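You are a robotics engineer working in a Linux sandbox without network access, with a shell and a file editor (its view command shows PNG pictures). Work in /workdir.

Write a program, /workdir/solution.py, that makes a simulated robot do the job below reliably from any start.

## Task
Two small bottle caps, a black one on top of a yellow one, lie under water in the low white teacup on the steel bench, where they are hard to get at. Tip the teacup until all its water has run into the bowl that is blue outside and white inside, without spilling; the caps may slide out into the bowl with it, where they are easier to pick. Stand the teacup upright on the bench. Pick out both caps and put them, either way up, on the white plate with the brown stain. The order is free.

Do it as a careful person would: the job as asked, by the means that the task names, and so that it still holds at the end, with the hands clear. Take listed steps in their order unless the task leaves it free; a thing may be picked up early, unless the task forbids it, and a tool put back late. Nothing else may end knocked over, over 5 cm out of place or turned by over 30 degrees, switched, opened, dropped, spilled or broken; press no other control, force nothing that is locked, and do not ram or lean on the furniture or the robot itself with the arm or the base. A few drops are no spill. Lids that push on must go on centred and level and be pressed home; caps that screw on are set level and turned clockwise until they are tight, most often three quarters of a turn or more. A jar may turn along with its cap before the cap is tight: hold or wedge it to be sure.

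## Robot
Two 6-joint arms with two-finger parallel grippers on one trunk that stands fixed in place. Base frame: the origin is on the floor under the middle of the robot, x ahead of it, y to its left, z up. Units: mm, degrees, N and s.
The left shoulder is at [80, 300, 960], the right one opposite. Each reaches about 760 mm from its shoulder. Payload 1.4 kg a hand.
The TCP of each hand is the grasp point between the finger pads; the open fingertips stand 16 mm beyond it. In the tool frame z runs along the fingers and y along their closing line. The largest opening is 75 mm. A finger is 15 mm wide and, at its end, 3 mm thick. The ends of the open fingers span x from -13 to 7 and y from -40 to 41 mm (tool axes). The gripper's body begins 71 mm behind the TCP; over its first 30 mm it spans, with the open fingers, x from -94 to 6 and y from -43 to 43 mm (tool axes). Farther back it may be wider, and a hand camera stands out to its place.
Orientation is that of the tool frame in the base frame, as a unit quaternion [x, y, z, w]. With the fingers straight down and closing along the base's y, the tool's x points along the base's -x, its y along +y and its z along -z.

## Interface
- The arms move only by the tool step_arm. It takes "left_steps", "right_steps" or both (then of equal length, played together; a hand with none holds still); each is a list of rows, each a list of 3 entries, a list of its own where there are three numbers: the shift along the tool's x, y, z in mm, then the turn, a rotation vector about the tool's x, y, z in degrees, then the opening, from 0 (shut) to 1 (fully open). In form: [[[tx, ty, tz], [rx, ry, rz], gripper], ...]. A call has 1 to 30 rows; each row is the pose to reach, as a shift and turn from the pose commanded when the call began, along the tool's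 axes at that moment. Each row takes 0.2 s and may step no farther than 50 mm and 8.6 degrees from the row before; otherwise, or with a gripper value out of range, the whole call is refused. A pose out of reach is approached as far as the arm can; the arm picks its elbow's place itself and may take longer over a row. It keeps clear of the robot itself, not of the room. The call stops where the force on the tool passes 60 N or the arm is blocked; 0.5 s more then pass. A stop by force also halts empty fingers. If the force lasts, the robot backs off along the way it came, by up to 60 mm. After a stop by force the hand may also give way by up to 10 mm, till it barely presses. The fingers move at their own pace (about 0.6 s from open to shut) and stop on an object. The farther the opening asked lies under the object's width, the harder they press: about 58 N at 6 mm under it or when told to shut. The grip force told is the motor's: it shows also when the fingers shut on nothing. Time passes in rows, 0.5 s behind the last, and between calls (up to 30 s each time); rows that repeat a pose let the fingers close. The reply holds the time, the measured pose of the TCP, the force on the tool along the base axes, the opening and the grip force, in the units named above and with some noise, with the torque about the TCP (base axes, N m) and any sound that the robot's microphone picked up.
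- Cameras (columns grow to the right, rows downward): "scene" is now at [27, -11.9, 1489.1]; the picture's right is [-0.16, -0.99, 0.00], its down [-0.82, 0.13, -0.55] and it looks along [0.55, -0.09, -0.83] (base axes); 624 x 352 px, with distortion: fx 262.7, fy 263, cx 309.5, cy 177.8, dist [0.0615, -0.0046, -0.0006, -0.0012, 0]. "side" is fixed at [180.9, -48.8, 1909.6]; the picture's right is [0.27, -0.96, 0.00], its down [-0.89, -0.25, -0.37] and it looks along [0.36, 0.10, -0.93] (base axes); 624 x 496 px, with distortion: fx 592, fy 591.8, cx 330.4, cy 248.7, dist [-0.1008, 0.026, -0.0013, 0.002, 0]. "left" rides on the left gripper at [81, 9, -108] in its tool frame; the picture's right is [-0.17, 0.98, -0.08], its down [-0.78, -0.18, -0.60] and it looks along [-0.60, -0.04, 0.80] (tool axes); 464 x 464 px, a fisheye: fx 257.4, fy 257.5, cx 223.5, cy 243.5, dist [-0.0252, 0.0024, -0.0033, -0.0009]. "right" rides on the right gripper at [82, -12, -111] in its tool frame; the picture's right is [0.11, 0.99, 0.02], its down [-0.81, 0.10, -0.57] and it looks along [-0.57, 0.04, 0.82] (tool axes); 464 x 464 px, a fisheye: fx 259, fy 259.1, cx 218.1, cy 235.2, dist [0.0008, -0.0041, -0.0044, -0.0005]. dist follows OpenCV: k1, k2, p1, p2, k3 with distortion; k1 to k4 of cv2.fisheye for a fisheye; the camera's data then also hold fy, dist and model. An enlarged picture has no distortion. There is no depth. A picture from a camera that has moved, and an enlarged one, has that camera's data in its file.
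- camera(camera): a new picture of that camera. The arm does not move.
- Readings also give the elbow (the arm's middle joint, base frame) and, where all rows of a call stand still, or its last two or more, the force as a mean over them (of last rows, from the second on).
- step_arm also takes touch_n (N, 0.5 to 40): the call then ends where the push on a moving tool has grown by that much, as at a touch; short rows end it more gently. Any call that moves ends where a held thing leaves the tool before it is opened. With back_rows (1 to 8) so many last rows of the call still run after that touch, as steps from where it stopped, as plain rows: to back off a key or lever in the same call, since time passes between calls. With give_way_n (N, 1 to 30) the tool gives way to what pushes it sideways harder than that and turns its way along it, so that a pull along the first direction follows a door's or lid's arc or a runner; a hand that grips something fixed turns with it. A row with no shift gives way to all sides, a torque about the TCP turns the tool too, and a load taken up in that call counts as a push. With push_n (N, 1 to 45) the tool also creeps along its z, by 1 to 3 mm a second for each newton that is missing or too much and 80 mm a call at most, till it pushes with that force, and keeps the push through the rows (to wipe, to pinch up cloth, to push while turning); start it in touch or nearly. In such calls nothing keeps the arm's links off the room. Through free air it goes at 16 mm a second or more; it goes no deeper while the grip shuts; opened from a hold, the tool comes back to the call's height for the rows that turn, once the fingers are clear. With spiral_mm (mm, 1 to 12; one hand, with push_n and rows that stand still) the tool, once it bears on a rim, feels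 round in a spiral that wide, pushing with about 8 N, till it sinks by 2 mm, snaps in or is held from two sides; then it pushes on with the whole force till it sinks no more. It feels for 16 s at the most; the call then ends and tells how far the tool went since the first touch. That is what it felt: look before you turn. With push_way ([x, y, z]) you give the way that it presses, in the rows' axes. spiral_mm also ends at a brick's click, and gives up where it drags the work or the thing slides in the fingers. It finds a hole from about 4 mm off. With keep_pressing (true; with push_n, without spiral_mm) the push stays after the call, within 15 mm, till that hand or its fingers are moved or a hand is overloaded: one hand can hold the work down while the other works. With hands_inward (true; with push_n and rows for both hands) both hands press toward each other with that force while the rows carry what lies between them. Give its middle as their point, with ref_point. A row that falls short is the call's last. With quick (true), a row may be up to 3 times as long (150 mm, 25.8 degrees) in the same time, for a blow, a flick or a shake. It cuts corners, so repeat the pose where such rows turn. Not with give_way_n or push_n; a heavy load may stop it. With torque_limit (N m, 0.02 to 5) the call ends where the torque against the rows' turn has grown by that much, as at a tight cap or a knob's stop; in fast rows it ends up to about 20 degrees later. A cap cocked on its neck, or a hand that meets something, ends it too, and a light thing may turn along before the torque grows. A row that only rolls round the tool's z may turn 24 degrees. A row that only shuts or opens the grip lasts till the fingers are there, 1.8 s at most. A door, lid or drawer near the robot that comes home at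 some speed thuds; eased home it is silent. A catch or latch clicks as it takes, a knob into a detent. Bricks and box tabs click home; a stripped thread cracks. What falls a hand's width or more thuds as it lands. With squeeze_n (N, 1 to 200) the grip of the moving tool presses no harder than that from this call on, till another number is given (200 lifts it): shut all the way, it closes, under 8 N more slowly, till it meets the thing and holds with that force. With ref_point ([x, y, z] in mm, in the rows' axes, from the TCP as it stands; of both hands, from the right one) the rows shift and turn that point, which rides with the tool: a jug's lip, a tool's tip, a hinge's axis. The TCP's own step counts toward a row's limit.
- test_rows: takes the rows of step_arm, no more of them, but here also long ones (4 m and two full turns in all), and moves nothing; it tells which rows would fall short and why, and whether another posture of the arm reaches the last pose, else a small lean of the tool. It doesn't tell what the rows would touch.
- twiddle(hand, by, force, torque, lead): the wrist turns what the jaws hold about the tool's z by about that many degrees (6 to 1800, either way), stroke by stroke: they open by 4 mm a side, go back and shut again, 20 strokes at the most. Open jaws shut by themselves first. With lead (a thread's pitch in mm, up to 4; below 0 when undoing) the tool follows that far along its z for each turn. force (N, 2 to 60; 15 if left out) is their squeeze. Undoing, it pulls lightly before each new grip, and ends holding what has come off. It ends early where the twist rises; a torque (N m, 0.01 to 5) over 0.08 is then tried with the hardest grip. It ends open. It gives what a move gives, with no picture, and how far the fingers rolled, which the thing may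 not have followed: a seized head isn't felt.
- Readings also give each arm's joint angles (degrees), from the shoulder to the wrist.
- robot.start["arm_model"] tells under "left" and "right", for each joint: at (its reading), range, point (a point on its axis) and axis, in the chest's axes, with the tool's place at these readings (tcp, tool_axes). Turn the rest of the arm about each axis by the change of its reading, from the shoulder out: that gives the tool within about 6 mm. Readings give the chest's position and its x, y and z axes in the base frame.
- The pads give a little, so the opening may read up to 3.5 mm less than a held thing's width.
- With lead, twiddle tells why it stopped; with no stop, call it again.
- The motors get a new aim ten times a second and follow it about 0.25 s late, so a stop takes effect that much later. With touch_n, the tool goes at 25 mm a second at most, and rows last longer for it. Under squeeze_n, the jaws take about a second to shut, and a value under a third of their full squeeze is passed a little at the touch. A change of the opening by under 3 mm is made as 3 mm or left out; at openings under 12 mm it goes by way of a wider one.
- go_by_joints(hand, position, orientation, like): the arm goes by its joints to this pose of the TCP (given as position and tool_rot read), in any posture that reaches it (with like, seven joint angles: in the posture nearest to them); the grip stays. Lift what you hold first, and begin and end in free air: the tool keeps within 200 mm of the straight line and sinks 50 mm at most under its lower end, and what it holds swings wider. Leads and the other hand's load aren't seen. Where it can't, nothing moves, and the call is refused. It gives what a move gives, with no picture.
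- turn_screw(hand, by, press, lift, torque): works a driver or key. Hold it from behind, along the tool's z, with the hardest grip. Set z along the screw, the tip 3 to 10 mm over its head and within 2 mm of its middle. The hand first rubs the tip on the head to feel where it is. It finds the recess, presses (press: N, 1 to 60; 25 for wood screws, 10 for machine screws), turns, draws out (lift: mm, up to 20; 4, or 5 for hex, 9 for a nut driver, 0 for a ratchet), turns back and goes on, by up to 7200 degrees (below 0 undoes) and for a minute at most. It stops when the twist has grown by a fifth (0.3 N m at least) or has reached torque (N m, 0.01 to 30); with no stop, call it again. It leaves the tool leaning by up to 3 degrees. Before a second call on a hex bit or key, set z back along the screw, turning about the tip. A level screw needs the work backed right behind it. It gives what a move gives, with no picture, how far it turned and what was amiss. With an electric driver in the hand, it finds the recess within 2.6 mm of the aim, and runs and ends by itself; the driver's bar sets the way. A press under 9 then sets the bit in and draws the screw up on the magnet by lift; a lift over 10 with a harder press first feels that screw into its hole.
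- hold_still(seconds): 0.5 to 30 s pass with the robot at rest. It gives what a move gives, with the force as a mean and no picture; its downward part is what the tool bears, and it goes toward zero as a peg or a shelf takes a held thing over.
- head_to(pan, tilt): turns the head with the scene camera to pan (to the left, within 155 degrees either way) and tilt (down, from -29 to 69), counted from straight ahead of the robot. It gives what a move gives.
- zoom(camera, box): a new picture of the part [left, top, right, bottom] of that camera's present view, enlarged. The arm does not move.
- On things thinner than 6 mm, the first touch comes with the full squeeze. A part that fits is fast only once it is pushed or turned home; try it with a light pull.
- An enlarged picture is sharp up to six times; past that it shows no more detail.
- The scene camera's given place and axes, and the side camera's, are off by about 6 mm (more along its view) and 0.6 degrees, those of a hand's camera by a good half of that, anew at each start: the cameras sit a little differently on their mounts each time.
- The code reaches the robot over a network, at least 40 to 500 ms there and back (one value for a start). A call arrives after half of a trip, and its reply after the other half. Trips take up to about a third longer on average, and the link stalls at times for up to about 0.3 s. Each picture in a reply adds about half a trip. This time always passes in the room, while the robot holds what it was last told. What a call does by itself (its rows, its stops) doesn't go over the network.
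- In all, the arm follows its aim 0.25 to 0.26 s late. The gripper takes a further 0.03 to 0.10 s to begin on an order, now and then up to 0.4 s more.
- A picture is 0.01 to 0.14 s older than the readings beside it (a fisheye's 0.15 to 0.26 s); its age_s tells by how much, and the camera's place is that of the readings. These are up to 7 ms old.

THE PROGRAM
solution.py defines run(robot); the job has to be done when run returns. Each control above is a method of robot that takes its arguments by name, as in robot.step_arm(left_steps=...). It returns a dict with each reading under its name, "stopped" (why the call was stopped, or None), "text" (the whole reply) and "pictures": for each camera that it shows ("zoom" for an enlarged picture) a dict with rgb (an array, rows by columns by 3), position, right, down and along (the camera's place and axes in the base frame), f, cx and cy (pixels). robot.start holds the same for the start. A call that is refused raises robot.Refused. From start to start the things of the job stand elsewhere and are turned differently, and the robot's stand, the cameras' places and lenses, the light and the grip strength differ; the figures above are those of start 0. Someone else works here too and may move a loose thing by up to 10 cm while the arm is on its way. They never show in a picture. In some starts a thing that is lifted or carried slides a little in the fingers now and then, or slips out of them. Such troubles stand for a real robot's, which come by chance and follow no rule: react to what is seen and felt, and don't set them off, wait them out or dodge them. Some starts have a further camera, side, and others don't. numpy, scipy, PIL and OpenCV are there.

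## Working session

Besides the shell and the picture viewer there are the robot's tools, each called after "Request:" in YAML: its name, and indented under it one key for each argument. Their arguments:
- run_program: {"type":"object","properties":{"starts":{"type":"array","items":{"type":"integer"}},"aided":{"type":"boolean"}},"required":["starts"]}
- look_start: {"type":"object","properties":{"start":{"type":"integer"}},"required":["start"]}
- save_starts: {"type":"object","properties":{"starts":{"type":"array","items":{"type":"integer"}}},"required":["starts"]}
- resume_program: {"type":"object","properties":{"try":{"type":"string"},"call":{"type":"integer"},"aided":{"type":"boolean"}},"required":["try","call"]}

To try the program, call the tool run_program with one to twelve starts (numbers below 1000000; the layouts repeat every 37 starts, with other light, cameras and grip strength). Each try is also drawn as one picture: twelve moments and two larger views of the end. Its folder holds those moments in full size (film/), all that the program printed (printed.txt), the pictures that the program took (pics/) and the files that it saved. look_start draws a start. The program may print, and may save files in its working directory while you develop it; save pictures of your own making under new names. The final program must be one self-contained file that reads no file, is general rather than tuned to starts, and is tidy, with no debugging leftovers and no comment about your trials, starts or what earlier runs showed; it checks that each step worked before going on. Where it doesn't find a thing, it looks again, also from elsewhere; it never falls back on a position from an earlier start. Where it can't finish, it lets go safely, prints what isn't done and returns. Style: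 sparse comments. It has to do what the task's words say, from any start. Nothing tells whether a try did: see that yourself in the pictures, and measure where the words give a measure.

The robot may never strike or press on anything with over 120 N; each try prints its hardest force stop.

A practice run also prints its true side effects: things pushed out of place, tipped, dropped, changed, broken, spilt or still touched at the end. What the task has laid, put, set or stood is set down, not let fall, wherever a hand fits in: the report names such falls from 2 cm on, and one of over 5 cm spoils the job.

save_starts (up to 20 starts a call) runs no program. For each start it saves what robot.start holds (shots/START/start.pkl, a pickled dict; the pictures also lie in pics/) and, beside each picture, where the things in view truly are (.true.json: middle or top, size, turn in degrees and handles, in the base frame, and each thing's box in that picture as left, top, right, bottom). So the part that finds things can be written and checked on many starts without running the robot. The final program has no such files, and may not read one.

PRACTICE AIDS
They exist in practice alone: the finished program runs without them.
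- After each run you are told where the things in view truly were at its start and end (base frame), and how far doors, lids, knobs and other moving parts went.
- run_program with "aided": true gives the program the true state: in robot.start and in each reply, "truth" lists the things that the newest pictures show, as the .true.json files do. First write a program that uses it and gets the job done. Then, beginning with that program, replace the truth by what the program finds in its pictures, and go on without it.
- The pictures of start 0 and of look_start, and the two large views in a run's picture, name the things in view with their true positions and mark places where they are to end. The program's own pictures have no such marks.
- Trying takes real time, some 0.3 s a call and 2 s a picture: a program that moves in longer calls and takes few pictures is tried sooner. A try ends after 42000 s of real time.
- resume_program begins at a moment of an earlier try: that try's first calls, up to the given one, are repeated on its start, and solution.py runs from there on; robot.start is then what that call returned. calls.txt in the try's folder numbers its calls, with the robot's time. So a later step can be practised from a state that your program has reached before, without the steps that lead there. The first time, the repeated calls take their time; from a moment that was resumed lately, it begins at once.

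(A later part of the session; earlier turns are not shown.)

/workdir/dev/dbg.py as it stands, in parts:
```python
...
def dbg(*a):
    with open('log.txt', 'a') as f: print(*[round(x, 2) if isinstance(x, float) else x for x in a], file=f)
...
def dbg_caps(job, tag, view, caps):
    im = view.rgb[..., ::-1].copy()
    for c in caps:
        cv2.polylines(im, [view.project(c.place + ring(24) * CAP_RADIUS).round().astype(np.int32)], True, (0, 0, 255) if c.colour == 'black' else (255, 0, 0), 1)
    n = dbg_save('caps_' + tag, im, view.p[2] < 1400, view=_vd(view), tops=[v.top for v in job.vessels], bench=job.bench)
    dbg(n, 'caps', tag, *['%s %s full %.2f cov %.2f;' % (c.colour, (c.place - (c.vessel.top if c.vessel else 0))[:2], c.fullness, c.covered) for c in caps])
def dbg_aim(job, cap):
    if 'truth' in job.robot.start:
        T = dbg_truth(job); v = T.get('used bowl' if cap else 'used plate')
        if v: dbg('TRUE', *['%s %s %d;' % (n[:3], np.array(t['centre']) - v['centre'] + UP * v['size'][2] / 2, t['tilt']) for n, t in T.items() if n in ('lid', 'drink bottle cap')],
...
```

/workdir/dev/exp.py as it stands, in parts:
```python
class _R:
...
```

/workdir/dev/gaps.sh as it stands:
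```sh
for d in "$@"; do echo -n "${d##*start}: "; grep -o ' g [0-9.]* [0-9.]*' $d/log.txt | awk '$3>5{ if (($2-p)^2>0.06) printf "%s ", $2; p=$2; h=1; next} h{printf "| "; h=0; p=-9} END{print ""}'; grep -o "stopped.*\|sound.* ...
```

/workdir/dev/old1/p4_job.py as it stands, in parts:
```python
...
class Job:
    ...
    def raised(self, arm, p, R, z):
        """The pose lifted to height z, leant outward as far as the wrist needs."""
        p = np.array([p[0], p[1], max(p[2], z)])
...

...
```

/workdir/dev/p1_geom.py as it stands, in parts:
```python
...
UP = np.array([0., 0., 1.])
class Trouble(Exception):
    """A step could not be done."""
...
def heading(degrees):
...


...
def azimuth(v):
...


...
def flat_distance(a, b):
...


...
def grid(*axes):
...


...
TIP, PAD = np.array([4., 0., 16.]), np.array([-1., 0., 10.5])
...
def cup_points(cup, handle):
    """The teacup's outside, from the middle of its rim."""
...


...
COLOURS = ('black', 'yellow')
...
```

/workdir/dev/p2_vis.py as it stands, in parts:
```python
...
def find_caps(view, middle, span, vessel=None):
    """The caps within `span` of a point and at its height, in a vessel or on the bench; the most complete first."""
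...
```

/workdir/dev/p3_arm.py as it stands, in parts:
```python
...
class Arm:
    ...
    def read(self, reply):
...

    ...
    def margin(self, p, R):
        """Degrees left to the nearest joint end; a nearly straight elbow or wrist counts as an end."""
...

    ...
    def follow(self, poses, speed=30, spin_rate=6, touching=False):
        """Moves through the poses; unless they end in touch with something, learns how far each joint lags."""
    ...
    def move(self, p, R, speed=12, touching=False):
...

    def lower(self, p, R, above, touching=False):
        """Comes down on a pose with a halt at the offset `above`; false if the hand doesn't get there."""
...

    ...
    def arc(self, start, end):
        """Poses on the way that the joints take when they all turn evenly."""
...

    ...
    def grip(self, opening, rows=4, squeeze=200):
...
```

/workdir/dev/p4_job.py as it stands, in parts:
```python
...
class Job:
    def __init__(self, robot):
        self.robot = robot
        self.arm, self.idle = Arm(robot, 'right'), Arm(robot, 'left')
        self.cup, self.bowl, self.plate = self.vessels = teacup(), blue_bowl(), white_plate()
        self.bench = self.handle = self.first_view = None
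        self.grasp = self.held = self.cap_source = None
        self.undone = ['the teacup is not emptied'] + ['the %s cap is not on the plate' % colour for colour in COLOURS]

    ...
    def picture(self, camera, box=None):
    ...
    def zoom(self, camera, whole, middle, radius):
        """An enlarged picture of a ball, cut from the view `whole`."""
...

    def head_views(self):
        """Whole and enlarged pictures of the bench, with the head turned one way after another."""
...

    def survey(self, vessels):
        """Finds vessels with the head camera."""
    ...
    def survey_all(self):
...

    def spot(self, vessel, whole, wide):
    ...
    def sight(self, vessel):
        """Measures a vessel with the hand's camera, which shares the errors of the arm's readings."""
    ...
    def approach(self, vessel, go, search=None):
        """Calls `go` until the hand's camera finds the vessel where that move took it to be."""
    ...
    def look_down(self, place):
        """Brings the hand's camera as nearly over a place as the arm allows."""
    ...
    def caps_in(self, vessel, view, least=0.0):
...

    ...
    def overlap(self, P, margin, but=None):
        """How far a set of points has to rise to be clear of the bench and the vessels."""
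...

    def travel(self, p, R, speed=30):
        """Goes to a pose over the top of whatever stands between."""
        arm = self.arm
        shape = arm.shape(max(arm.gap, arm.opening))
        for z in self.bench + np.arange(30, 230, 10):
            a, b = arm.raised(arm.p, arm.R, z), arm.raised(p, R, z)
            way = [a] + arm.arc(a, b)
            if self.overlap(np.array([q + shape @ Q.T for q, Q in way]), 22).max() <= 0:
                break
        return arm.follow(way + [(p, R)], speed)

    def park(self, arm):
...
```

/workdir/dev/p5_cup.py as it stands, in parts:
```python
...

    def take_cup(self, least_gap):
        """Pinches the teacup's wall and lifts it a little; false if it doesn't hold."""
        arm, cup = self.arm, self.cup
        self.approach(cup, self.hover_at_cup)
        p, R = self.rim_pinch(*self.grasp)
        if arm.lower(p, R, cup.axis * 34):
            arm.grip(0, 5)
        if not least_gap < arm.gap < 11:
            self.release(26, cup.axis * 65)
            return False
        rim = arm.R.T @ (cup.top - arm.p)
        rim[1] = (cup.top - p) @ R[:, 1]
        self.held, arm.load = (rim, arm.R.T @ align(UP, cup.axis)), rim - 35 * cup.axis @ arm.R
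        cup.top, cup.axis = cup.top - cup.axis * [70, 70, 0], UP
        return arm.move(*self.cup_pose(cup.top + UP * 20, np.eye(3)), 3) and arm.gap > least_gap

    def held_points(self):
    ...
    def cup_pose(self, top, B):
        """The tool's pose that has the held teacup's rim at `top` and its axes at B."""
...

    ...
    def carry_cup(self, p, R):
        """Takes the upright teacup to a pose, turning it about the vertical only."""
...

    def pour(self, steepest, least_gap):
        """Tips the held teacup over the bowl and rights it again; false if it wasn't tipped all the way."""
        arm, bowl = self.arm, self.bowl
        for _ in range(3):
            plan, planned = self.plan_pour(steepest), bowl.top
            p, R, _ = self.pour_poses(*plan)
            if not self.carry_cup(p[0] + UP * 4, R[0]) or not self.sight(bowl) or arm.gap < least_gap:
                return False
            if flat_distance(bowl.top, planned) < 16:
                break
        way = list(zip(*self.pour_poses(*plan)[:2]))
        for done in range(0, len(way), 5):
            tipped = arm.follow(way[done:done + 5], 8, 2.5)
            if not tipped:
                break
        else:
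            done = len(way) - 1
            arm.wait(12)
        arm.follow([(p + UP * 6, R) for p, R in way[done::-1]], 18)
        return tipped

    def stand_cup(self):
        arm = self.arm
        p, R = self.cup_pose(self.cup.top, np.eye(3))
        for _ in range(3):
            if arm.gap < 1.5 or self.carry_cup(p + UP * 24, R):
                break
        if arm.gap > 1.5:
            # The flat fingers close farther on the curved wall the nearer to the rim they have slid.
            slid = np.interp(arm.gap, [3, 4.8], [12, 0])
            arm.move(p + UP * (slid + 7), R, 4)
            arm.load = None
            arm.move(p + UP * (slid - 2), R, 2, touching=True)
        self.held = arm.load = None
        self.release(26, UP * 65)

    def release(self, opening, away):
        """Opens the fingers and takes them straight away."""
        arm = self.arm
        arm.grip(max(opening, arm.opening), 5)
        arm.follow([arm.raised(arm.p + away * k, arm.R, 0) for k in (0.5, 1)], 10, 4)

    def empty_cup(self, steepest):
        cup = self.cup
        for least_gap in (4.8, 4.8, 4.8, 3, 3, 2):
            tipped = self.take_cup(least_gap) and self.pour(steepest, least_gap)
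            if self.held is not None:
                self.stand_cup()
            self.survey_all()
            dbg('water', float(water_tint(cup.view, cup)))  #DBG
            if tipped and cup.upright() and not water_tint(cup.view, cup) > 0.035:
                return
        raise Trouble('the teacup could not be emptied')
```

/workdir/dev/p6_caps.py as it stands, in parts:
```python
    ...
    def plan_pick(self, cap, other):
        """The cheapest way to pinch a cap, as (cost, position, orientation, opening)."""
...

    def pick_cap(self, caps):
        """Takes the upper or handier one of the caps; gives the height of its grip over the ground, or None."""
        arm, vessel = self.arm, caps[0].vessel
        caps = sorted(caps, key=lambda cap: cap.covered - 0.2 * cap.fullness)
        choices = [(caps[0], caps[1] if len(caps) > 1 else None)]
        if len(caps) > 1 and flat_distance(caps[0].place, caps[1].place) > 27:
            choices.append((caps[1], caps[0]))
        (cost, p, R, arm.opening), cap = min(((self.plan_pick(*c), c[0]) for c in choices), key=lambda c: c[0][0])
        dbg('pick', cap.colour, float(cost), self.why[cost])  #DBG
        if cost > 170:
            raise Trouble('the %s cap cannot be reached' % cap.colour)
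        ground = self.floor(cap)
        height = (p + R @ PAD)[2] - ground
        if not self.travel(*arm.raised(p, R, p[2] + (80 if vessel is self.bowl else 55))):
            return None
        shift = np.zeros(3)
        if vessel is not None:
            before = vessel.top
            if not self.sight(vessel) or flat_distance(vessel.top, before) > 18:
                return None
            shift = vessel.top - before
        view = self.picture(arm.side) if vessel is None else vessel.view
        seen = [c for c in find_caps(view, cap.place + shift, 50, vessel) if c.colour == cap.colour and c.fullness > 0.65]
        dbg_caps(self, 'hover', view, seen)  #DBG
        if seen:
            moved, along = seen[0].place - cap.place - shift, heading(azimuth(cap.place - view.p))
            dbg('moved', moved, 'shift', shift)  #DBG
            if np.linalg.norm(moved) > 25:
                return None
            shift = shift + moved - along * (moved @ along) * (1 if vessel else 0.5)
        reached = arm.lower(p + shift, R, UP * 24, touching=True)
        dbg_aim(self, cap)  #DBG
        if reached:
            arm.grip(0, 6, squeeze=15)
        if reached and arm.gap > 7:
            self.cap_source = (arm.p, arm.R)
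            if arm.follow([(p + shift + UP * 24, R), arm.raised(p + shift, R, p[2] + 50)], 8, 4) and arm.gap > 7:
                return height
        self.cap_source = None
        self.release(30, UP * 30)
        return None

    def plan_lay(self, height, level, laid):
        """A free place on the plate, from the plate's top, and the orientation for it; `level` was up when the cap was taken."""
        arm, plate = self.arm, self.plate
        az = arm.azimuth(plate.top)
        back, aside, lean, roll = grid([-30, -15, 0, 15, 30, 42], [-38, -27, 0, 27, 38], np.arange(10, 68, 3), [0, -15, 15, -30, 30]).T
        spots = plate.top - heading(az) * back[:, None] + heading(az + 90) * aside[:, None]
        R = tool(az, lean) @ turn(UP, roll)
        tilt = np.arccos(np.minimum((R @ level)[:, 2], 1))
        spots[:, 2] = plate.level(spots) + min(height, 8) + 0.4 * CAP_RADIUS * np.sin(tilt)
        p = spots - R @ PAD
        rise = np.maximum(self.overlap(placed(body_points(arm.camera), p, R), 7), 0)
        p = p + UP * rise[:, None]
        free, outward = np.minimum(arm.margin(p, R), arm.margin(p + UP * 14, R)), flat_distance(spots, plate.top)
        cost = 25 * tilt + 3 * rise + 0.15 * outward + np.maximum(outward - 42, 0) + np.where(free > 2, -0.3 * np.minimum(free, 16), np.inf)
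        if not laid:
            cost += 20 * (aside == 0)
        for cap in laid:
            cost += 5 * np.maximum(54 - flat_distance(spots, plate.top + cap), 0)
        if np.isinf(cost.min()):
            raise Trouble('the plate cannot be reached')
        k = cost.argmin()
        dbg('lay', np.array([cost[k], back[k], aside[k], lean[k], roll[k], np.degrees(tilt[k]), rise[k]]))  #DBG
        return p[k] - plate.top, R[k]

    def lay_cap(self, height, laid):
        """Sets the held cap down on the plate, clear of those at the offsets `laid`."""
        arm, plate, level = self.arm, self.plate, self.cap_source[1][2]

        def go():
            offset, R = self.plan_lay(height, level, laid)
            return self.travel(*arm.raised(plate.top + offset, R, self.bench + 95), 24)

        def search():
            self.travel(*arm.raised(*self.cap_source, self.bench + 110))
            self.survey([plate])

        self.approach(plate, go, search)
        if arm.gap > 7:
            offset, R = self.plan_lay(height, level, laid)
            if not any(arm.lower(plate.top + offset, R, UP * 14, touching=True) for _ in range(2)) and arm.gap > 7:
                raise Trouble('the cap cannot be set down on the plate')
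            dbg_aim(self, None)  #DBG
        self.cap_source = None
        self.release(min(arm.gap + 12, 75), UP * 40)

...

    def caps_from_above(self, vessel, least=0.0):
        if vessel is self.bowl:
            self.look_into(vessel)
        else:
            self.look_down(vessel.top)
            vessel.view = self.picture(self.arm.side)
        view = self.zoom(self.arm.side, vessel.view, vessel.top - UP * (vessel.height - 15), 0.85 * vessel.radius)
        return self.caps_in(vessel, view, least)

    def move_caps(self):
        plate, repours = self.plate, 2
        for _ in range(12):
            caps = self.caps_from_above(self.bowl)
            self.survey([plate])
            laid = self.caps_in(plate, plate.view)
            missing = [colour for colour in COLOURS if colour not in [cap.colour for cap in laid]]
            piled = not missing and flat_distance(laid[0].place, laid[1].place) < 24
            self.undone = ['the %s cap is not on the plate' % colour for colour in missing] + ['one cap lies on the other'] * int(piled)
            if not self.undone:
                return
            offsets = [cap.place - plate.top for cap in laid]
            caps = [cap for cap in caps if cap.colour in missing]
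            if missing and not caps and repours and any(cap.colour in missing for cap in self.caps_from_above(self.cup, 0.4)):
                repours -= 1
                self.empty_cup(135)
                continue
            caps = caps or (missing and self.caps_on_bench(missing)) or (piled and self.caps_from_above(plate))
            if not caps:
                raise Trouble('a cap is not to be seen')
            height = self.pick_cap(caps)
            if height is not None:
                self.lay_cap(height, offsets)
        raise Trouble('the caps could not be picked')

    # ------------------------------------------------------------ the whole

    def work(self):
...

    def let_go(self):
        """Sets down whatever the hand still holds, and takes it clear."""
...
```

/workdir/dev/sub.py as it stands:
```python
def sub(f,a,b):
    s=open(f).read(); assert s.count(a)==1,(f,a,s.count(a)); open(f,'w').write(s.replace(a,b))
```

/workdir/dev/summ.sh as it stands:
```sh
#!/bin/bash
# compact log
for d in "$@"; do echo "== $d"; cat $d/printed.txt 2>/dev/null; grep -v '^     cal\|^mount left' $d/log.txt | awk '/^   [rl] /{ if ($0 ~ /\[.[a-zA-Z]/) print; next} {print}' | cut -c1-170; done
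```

View /tmp/m.png

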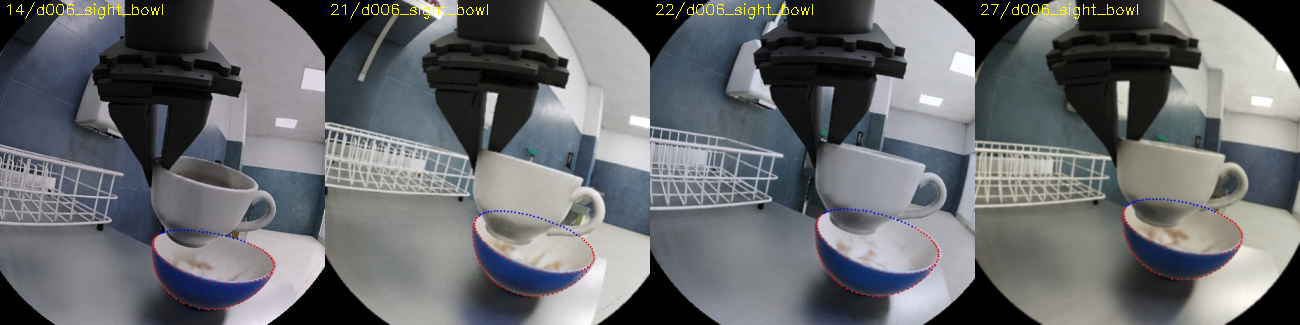

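```bash
cd /workdir/dev; python3 - <<'E'
from sub import sub
sub('p4_job.py',"self.grasp = self.held = self.cap_source = None","self.grasp = self.held = self.firm_gap = self.cap_source = None")
sub('p4_job.py','''        """Goes to a pose over the top of whatever stands between."""
        arm = self.arm
        shape = arm.shape(max(arm.gap, arm.opening))
        for z in self.bench + np.arange(30, 230, 10):
            a, b = arm.raised(arm.p, arm.R, z), arm.raised(p, R, z)
            way = [a] + arm.arc(a, b)
            if self.overlap(np.array([q + shape @ Q.T for q, Q in way]), 22).max() <= 0:
                break
''','''        """Goes to a pose, high enough to clear the vessels wherever they stand by now."""
        arm = self.arm
        shape = arm.shape(max(arm.gap, arm.opening))
        for z in self.bench + np.arange(100, 230, 10):
            a, b = arm.raised(arm.p, arm.R, z), arm.raised(p, R, z)
            way = [a] + arm.arc(a, b)
            swept = np.concatenate([q + shape @ Q.T for q, Q in way])
            if swept[:, 2].min() > self.bench + self.bowl.height + 25 and self.overlap(swept, 22) <= 0:
                break
''')
sub('p5_cup.py','''    def take_cup(self, least_gap):
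        """Pinches the teacup's wall and lifts it a little; false if it doesn't hold."""''','''    def take_cup(self, play):
        """Pinches the teacup's wall and lifts it a little; false if it slides by more than `play`."""''')
sub('p5_cup.py',"if not least_gap < arm.gap < 11:","if not 5.4 - 0.25 * play < arm.gap < 11:")
sub('p5_cup.py',"""        cup.top, cup.axis = cup.top - cup.axis * [70, 70, 0], UP
        return arm.move(*self.cup_pose(cup.top + UP * 20, np.eye(3)), 3) and arm.gap > least_gap
""",'''        cup.top, cup.axis, self.firm_gap = cup.top - cup.axis * [70, 70, 0], UP, arm.gap
        return arm.move(*self.cup_pose(cup.top + UP * 20, np.eye(3)), 3) and self.slid() < play

    def slid(self):
        """About how far the teacup has slid: the flat fingers close farther on its curved wall near the rim."""
        return np.interp(self.firm_gap - self.arm.gap, [1, 3.4], [0, 12])
''')
sub('p5_cup.py',"def pour(self, steepest, least_gap):","def pour(self, steepest, play):")
sub('p5_cup.py',"or not self.sight(bowl) or arm.gap < least_gap:","or self.slid() > play or not self.sight(bowl):")
s=open('p5_cup.py').read()
a=s.index("    def stand_cup("); b=s.index("    def release(")
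s=s[:a]+'''    def free_place(self):
        """The pose that stands the held teacup as near its old place as the bowl and the plate now allow."""
        arm, cup = self.arm, self.cup
        tops = cup.top + grid(np.arange(-48, 49, 8), np.arange(-96, 97, 8), [0])
        p, R = self.cup_pose(tops, np.eye(3))
        outside = tops[:, None] + cup_points(cup, self.handle)
        room = np.min([flat_distance(outside, v.top).min(1) - v.radius for v in (self.bowl, self.plate)], axis=0)
        cost = (flat_distance(tops, cup.top) + 6 * np.maximum(18 - room, 0) + 999 * (arm.margin(p, R) < 3)
                + 6 * np.maximum(self.overlap(p[:, None] + arm.shape(26) @ R.T, 10), 0))
        return p[cost.argmin()], R

    def stand_cup(self):
        arm = self.arm
        if arm.gap > 1.5 and flat_distance(arm.p, self.cup.top) > 80:
            self.spot(self.plate, *next(self.head_views()))
        p, R = self.free_place()
        for _ in range(3):
            if arm.gap < 1.5 or self.carry_cup(p + UP * 24, R):
                break
        if arm.gap > 1.5:
            p = p + UP * self.slid()
            arm.move(p + UP * 7, R, 4)
            arm.load = None
            arm.move(p - UP * 2, R, 2, touching=True)
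        self.held = arm.load = None
        self.release(26, UP * 65)

'''+s[b:]
open('p5_cup.py','w').write(s)
sub('p5_cup.py',"""        for least_gap in (4.8, 4.8, 4.8, 3, 3, 2):
            tipped = self.take_cup(least_gap) and self.pour(steepest, least_gap)""","""        for play in (2.2, 2.2, 2.2, 6, 6, 10, 10):
            tipped = self.take_cup(play) and self.pour(steepest, play)""")
sub('p5_cup.py',"""        if arm.gap > 1.5 and flat_distance(arm.p, self.cup.top) > 80:
            self.spot(self.plate, *next(self.head_views()))
""","")
sub('p5_cup.py',"""        arm.follow([(p + UP * 6, R) for p, R in way[done::-1]], 18)
        return tipped
""","""        if arm.follow([(p + UP * 6, R) for p, R in way[done::-1]], 18):
            self.sight(bowl)
            self.spot(self.plate, *next(self.head_views()))
        return tipped
""")

s=open('p6_caps.py').read()
a=s.index("    def pick_cap("); b=s.index("    def plan_lay(")
s=s[:a]+'''    def pick_cap(self, caps):
        """Takes the upper or handier one of the caps; gives that cap, or None."""
        arm, vessel = self.arm, caps[0].vessel
        caps = sorted(caps, key=lambda cap: cap.covered - 0.2 * cap.fullness)
        choices = [(caps[0], caps[1] if len(caps) > 1 else None)]
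        if len(caps) > 1 and flat_distance(caps[0].place, caps[1].place) > 27:
            choices.append((caps[1], caps[0]))
        (cost, p, R, arm.opening), cap = min(((self.plan_pick(*c), c[0]) for c in choices), key=lambda c: c[0][0])
        dbg('pick', cap.colour, float(cost), self.why[cost])  #DBG
        if np.isinf(cost):
            raise Trouble('the %s cap cannot be reached' % cap.colour)
        if not self.travel(*arm.raised(p, R, p[2] + (80 if vessel is self.bowl else 55))):
            return None
        shift = self.cap_shift(cap)
        if shift is None:
            return None
        p = p + shift
        reached = arm.lower(p, R, UP * 24, touching=True)
        dbg_aim(self, cap)  #DBG
        if reached:
            arm.grip(0, 6, squeeze=15)
        if reached and arm.gap > 7:
            self.cap_source = (arm.p, arm.R)
            if arm.follow([(p + UP * 24, R), arm.raised(p, R, p[2] + 50)], 8, 4) and arm.gap > 7:
                return cap
        self.cap_source = None
        self.release(40, UP * 30)
        return None

    def cap_shift(self, cap):
        """How far the cap lies off its expected place as seen from just above; None if it needs a new plan."""
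        vessel, shift = cap.vessel, np.zeros(3)
        if vessel is not None:
            before = vessel.top
            if not self.sight(vessel) or flat_distance(vessel.top, before) > 18:
                return None
            shift = vessel.top - before
        view = self.picture(self.arm.side) if vessel is None else vessel.view
        seen = [c for c in find_caps(view, cap.place + shift, 50, vessel) if c.colour == cap.colour and c.fullness > 0.65]
        dbg_caps(self, 'hover', view, seen)  #DBG
        if not seen:
            return shift
        moved, along = seen[0].place - cap.place - shift, heading(azimuth(cap.place - view.p))
        dbg('moved', moved, 'shift', shift)  #DBG
        return shift + moved - along * (moved @ along) * (1 if vessel is self.bowl else 0.4) if np.linalg.norm(moved) < 25 else None

'''+s[b:]
s=s.replace("def plan_lay(self, height, level, laid):","def plan_lay(self, laid):").replace("and the orientation for it; `level` was up when the cap was taken.","and the orientation that has the held cap most nearly level there.")
s=s.replace("(R @ level)[:, 2]","(R @ self.cap_source[1][2])[:, 2]").replace("min(height, 8) + 0.4","9 + 0.4")
a=s.index("    def lay_cap("); b=s.index("    def caps_from_above(")
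s=s[:a]+'''    def lay_cap(self, cap, laid):
        """Sets the held cap down on the plate, clear of those at the offsets `laid`."""
        arm, plate = self.arm, self.plate

        def go():
            offset, R = self.plan_lay(laid)
            arrived = self.travel(*arm.raised(plate.top + offset, R, self.bench + 100), 24)
            if arm.gap < 7:
                raise Trouble('the cap has slipped out')
            return arrived

        def search():
            self.travel(*arm.raised(*self.cap_source, self.bench + 110))
            self.survey([plate])

        try:
            self.approach(plate, go, search)
            offset, R = self.plan_lay(laid)
            if not any(arm.lower(plate.top + offset, R, UP * 14, touching=True) for _ in range(2)):
                raise Trouble('the cap cannot be set down on the plate')
        except Trouble:
            if arm.gap > 7:
                raise
        dbg_aim(self, None)  #DBG
        width, place, self.cap_source = arm.gap, arm.p + arm.R @ PAD, None
        self.release(width + 12, UP * 45)
        if 7 < width < 20:
            self.topple(place, azimuth(arm.R[:, 1]), laid)
        elif width > 7 and (cap.fullness < 0.72 or cap.vessel is plate):
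            self.topple(place, azimuth(arm.R[:, 1]) + 90, laid)

    def topple(self, place, az, laid):
        """Strokes across a place on the plate, along the heading `az` or against it, so that a cap on its edge falls flat."""
        arm, plate, R = self.arm, self.plate, self.arm.R

        def room(way):
            landing = place + way * 23 - plate.top
            return min([95 - np.hypot(*landing[:2])] + [flat_distance(landing, cap) for cap in laid])

        way = max((heading(az), heading(az + 180)), key=room)
        p = np.r_[place[:2], plate.level(place) + 20] - R @ TIP
        arm.grip(0)
        if arm.lower(p - way * 26, R, UP * 22):
            arm.move(p + way * 22 + UP * 9, R, 15)
        self.release(30, UP * 25)

    def bench_views(self):
        """Pictures of the bench from the head, then from the hand over several places, each with the patch to search."""
        for _, wide in self.head_views():
            yield wide, (self.bowl.top + self.plate.top) / 2, 420
        for place in np.linspace(self.bowl.top, self.plate.top, 4):
            self.look_down(place)
            yield self.picture(self.arm.side), place, 150

    def caps_on_bench(self, colours):
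        """Looks for a dropped cap: one that wasn't there at first, and that a close look bears out."""
        level = self.bench + 7
        known = find_caps(self.first_view, np.r_[self.cup.top[:2], level], 500)
        for view, middle, span in self.bench_views():
            new = [cap for cap in find_caps(view, np.r_[middle[:2], level], span) if cap.colour in colours and cap.fullness > 0.4
                   and all(flat_distance(cap.place, old.place) > 15 for old in known)
                   and all(flat_distance(cap.place, vessel.top) > vessel.wall(8) for vessel in self.vessels)]
            dbg_caps(self, 'wide', view, new)  #DBG
            for cap in new[:2]:
                self.look_down(cap.place)
                close = self.zoom(self.arm.side, self.picture(self.arm.side), cap.place, 65)
                seen = [c for c in find_caps(close, cap.place, 50) if c.colour == cap.colour and c.fullness > 0.4]
                dbg_caps(self, 'bench', close, seen)  #DBG
                if seen:
                    return seen[:1]
                known.append(cap)
                self.park(self.arm)
        return []

'''+s[b:]
a=s.index("    def move_caps("); b=s.index("    # ------------------------------------------------------------ the whole")
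s=s[:a]+'''    def find_missing(self, colours):
        """The caps of these colours; one that is in the teacup is tipped into the bowl first."""
        for again in (True, True, False):
            caps = [cap for cap in self.caps_from_above(self.bowl) if cap.colour in colours]
            if caps or not again or not any(cap.colour in colours for cap in self.caps_from_above(self.cup, 0.4)):
                return caps or self.caps_on_bench(colours)
            self.empty_cup(135)

    def move_caps(self):
        plate, relays = self.plate, 2
        for _ in range(14):
            laid = self.caps_in(plate, plate.view)
            missing = [colour for colour in COLOURS if colour not in [cap.colour for cap in laid]]
            piled = not missing and flat_distance(laid[0].place, laid[1].place) < 24
            askew = [cap.colour for cap in laid if piled or cap.fullness < 0.82]
            self.undone = (['the %s cap is not on the plate' % colour for colour in missing]
                           + ['the %s cap does not lie flat' % colour for colour in askew])
            if missing:
                caps = self.find_missing(missing)
            elif askew and relays:
                caps, relays = [cap for cap in laid if cap.colour in askew], relays - 1
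            elif askew:
                break
            else:
                return
            if not caps:
                raise Trouble('a cap is not to be seen')
            offsets = {cap.colour: cap.place - plate.top for cap in laid}
            cap = self.pick_cap(caps)
            if cap is not None:
                self.lay_cap(cap, [offset for colour, offset in offsets.items() if colour != cap.colour])
            self.survey_all()
        raise Trouble('too many tries at the caps')

'''+s[b:]
open('p6_caps.py','w').write(s)
E
cat resume_head.py > exp.py; cat >> exp.py <<'E'
def run(robot):
    j = Job(_R(robot)); arm = j.arm
    arm.grip(75); j.picture('right')
    j.cup.top = np.array([557., -96, 908]); j.handle = -84.
    try: j.work()
    except Trouble as t: print(t, j.undone)
    j.let_go()
E
./build.sh exp.py; tail -1 ../runs/016_start114/calls.txt
```

```text
52 61.9 s zoom
```

Request:
resume_program:
  try: "016_start114"
  call: 26
  aided: true

```text
start 114: the program ran to its end; ended at 244 s after 104 calls; force stops 0; side effects: none; picture: runs/022_start114/film.png
truly, at the start (base frame, mm): used teacup middle [560.0, -111.0, 876.0], turned -84.0 degrees; used bowl middle [568.0, -384.0, 879.0], turned 28.0 degrees; steel bench top top [722.0, 341.0, 845.0], turned -84.0 degrees; drink bottle cap middle [558.0, -100.0, 871.0], turned -84.0 degrees; used plate middle [610.0, 191.0, 855.0], turned -9.0 degrees; steel bench drawer middle [554.0, 323.0, 704.0], slid to 0.0 (shut 0.0, open 605.0); used paper cup middle [624.0, 425.0, 874.0], turned -89.0 degrees; used fork middle [424.0, 670.0, 856.0], turned -84.0 degrees; used teaspoon middle [518.0, 690.0, 852.0], turned -107.0 degrees; bread crumb middle [569.0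, 688.0, 849.0], turned -48.0 degrees
truly, at the end (base frame, mm): used teacup middle [570.0, -66.0, 876.0], turned -67.0 degrees; used bowl middle [573.0, -384.0, 879.0], turned 28.0 degrees; steel bench top top [722.0, 341.0, 845.0], turned -84.0 degrees; drink bottle cap middle [553.0, 196.0, 857.0], turned 141.0 degrees; used plate middle [606.0, 194.0, 855.0], turned -13.0 degrees; lid middle [592.0, 149.0, 858.0], turned -57.0 degrees; used fork middle [424.0, 670.0, 856.0], turned -84.0 degrees; used teaspoon middle [518.0, 690.0, 852.0], turned -107.0 degrees; dish brush middle [352.0, 864.0, 865.0], turned -84.0 degrees; used paper cup middle [624.0, 425.0, 874.0], turned -89.0 degrees
truly, parts that move: steel bench drawer slides from 0 (shut) to 605 (open) mm: 0 at the start, 0 to 0 on the way, 0 at the end
```

```bash
cd /workdir/runs; grep -v "cal " 022*/log.txt | head -34 | cut -c1-180
```

```text
has model True
mount left 0.86 [ 0.5  0.4 -4. ]
   r 51.6 [ 235 -514 1034] e [0. 0. 0.] r0.0 F [ 2  0 -1] q [90 76 87  0] g 74.5 0.1 
mount right 0.56 [  7.9   4.2 -12.4]
1 spot plate 1.0 [606.8 192.2 868.1] d  tilt [0. 0.]
2 spot bowl 0.96 [ 570.3 -381.3  911.2] d  tilt [0. 0.]
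3 spot teacup 0.35 [564.8 -77.2 890.6] d [  7.8  18.8 -17.4] tilt [0. 0.]
4 spot teacup 0.32 [ 752.3 -344.2  937. ] d [ 195.3 -248.2   29. ] tilt [0. 0.]
5 spot teacup 0.37 [817.9 -35.7 918.8] d [260.9  60.3  10.8] tilt [0. 0.]
6 lean teacup 0.83 [569.9 -85.9 908.9] d [12.9 10.1  0.9] tilt [ 12.  -30.5]
   r 61.9 [ 575 -374 1052] e [-0.5 -2.6 -1.5] r0.4 F [-9  0 -6] q [37 67 90  0] g 74.5 0.0 
mount right 0.84 [-3.3 -0.2  5.6]
7 sight bowl 1.0 [ 563.7 -377.3  911.5] d [-2.1  0.9 -4.6] tilt [ 3.9 -1. ]
   r 66.0 [557 -92 979] e [-4.1  1.4 -1.3] r0.9 F [0 0 0] q [93  3 52  9] g 32.1 0.1 
8 sight teacup 0.72 [570.6 -90.9 909.4] d [ 1.8 -5.1 -0.7] tilt [ 13.8 -30.8]
   r 68.7 [551 -78 949] e [ 0.4 -1.3 -0.9] r0.1 F [1 0 3] q [97 -4 54 10] g 32.1 0.0 
   r 71.4 [544 -60 921] e [ 0.5 -0.6  0.1] r0.1 F [1 0 2] q [101 -11  56  11] g 32.1 0.1 
   r 73.3 [546 -60 922] e [0. 0. 0.] r0.0 F [0 0 2] q [101 -11  56  12] g 6.1 54.0 
   r 77.4 [531 -22 918] e [-1.   1.4 -1. ] r0.6 F [-1 -2 -1] q [94  4 88 -9] g 6.1 53.8 
plan [37.8  1.  52. ] -15.16 [-102. -102.] 120.0
   r 85.4 [ 608 -301  989] e [-0.9  0.   0.8] r0.5 F [-5 -1 -2] q [ 36  64 135  43] g 5.3 53.9 
9 sight bowl 0.95 [ 570.1 -390.   908.1] d [  3.2 -11.5  -8.6] tilt [ 1.1 -1.3]
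   r 89.3 [ 609 -307  992] e [-4.7 -0.1 -4.1] r1.2 F [ 1  0 -3] q [ 43  60 114  47] g 5.3 54.2 
   r 92.8 [ 606 -320 1006] e [-2.1  1.2 -4.3] r0.9 F [-1  0 -4] q [51 55 88 53] g 5.3 54.0 
   r 96.1 [ 601 -344 1006] e [-2.3 -0.1  0.4] r0.2 F [ 3 -1 -1] q [64 43 63 61] g 5.3 54.1 
   r 99.5 [ 595 -374 1005] e [-1.5 -0.1 -1.5] r0.2 F [0 0 0] q [73 27 38 73] g 5.1 54.4 
   r 102.8 [ 588 -405  997] e [-2.6  0.7 -0.9] r0.5 F [0 0 0] q [ 86 -11  19 104] g 5.1 53.9 
   r 111.4 [ 609 -306  988] e [-1.4 -1.2  1.2] r0.4 F [-4 -2 -3] q [ 34  64 133  41] g 4.9 53.7 
10 sight bowl 0.96 [ 567.1 -379.5  915.1] d [-0.7  4.1  1.5] tilt [-0.4 -0.1]
11 spot plate 1.0 [606.8 192.2 868. ] d [ 0.  -0.  -0.1] tilt [0. 0.]
   r 121.6 [531 -22 922] e [2.4 3.  5.8] r0.6 F [1 0 0] q [ 93   5  86 -10] g 4.9 53.9 
   r 124.1 [531 -22 906] e [0.4 0.6 1.8] r0.5 F [-2 -1  0] q [ 96   1  86 -10] g 4.9 53.6 
   r 126.6 [531 -22 897] e [2.7 1.2 6.3] r1.4 F [-1 -1  3] q [ 97   0  86 -10] g 4.9 53.6 
   r 128.5 [533 -21 899] e [0. 0. 0.] r0.0 F [-2 -1  0] q [ 97   0  86 -10] g 25.8 0.1 
```

```bash
cd /workdir; ls runs | tail -4
grep -v "cal " runs/022*/log.txt | sed -n '35,200p' | grep -v "spot" | cut -c1-130 | head -42; sed -n '/def work/,$p' dev/p6_caps.py
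```

```text
019_start129
020_start122
021_start122
022_start114
   r 131.1 [533 -21 964] e [-0.5 -1.1 -5.3] r0.4 F [ 0  0 -2] q [ 89  12  86 -10] g 25.8 0.1 
   r 137.2 [ 232 -521 1040] e [-3.5 -0.7 -2.1] r0.7 F [ 2 -2  2] q [89 76 88  0] g 25.8 0.2 
water 0.0
15 caps plate
   r 144.6 [ 595 -377 1012] e [-1.9  0.7 -1.9] r0.7 F [-8  0 -2] q [33 65 87  0] g 25.8 0.1 
16 sight bowl 1.0 [ 563.6 -373.2  921.3] d [-2.2  5.   5.2] tilt [0.8 0.6]
17 caps bowl black [-20.5  18. ] full 1.09 cov 0.00; yellow [ -4.4 -11.6] full 0.87 cov 0.00;
pick yellow 8.9 [-70.   27.5   0.   50.    0.    1.7  11.8]
   r 149.3 [ 559 -381  960] e [-5.   0.7 -9.1] r1.8 F [-3 -1 -4] q [ 41  77 114  72] g 50.0 0.0 
18 sight bowl 0.98 [ 565.5 -376.5  913.9] d [ 1.2 -1.5 -6.1] tilt [-0.8 -0.5]
19 caps hover
   r 152.1 [ 560 -383  899] e [-0.4  2.5  1. ] r0.3 F [-4  0  0] q [ 33  81 114  72] g 50.0 0.0 
   r 154.6 [ 560 -383  875] e [-1.7  0.7  3.1] r0.2 F [3 0 0] q [ 41  74 114  71] g 50.0 0.0 
   r 156.3 [ 560 -383  875] e [0.3 0.8 0.2] r0.2 F [-7  1 -1] q [ 41  74 114  72] g 50.0 0.0 
TRUE dri [-21.  16.  23.] 180; lid [ -5. -12.  15.] 180; pad [ -4.  -10.8  19.8]
   r 159.8 [ 562 -384  872] e [0. 0. 0.] r0.0 F [7 0 2] q [ 41  73 114  72] g 30.9 10.9 
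   r 162.4 [ 560 -383  925] e [-3.3 -2.1 -2.5] r0.7 F [6 0 0] q [ 41  76 114  71] g 30.9 10.4 
lay [ 25.8  42.  -27.   55.  -30.   33.1   0. ]
   r 170.4 [587 137 948] e [-0.   0.4  4.6] r0.4 F [-9 -7 -1] q [ 37  24  86 -30] g 30.8 9.8 
20 sight plate 1.0 [605.3 195.  869.6] d [-1.4  2.9  1.5] tilt [ 0.1 -0.1]
lay [ 25.9  42.  -27.   55.  -30.   33.1   0. ]
   r 173.7 [587 139 887] e [-0.3 -0.2  1.1] r0.1 F [-3 -3  0] q [ 39  21  86 -31] g 30.8 10.4 
   r 176.0 [587 139 873] e [-1.3 -0.4  0.8] r0.2 F [-5 -4  1] q [ 42  18  86 -31] g 30.8 10.2 
TRUE dri [ -35. -554.   23.] 180; lid [-15. -50.  21.] 148; pad [-14.4 -48.7  19.6]
   r 178.1 [588 139 876] e [0. 0. 0.] r0.0 F [-4 -4  2] q [ 41  18  86 -31] g 42.8 0.2 
   r 180.4 [588 139 921] e [ -0.3   0.  -10.5] r0.5 F [-1 -1 -1] q [ 32  27  86 -31] g 42.8 0.0 
   r 189.2 [ 232 -521 1040] e [-3.4 -0.1  0.7] r0.6 F [ 2 -2  0] q [88 77 88  0] g 42.8 0.2 
24 caps plate yellow [-13.8 -44.9] full 0.94 cov 0.00;
   r 197.7 [ 574 -298  978] e [ 0.3 -0.6  1.8] r0.5 F [ 1 -1  2] q [ 39  73  92 -61] g 42.8 0.0 
25 sight bowl 0.98 [ 571.7 -378.6  915.4] d [ 2.5 -0.2 -0.6] tilt [ 0.7 -1.1]
26 caps bowl black [ 5.  23.9] full 0.95 cov 0.00;
pick black 18.18 [70. 35.  0. 44.  0.  3. 99.]
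   r 201.1 [ 573 -361  957] e [ -4.7   2.  -10.3] r1.7 F [ 0  0 -2] q [ 42  74  52 -75] g 42.8 0.1 
27 sight bowl 0.86 [ 570.9 -379.1  919.1] d [ 0.1 -0.4  3.4] tilt [-0.8 -1.1]
28 caps hover black [ 7.5 28.4] full 1.06 cov 0.00;
moved [2.5 4.5 0. ] shift [-0.5 -0.3  2.5]
   r 203.8 [ 572 -361  903] e [-1.2  1.3  0.1] r0.3 F [-7  3 -2] q [ 31  80  53 -75] g 42.8 0.0 
   r 206.1 [ 572 -361  879] e [-1.4 -0.4  0.3] r0.6 F [ 2 -1  0] q [ 41  73  53 -76] g 42.8 0.1 
TRUE dri [ 5. 19. 22.] 180; lid [ 24. 531.  13.] 180; pad [ 3.8 23.4 21.6]
   r 209.2 [ 572 -362  881] e [0. 0. 0.] r0.0 F [ 6 -2  0] q [ 40  73  53 -76] g 30.1 12.0 
   r 211.9 [ 572 -361  929] e [-3.4  2.1 -6.7] r1.1 F [ 5 -2  1] q [ 38  76  52 -75] g 29.9 11.4 
lay [ 31.9  42.   38.   55.  -30.   28.2   0.1]
    def work(self):
        self.survey_all()
        self.look_into(self.bowl)
        self.empty_cup(120)
        del self.undone[0]
        self.move_caps()

    def let_go(self):
        """Sets down whatever the hand still holds, and takes it clear."""
        arm = self.arm
        if self.held is not None:
            self.stand_cup()
        elif self.cap_source is not None:
            self.travel(*arm.raised(*self.cap_source, self.bench + 110))
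            arm.lower(*self.cap_source, UP * 24, touching=True)
            self.release(min(arm.gap + 12, 75), UP * 40)
        self.park(arm)


def run(robot):
    job = Job(robot)
    try:
        job.work()
    except (Trouble, robot.Refused) as trouble:
        print('Not finished (%s): %s.' % (trouble, ', '.join(job.undone)))
    job.let_go()
```

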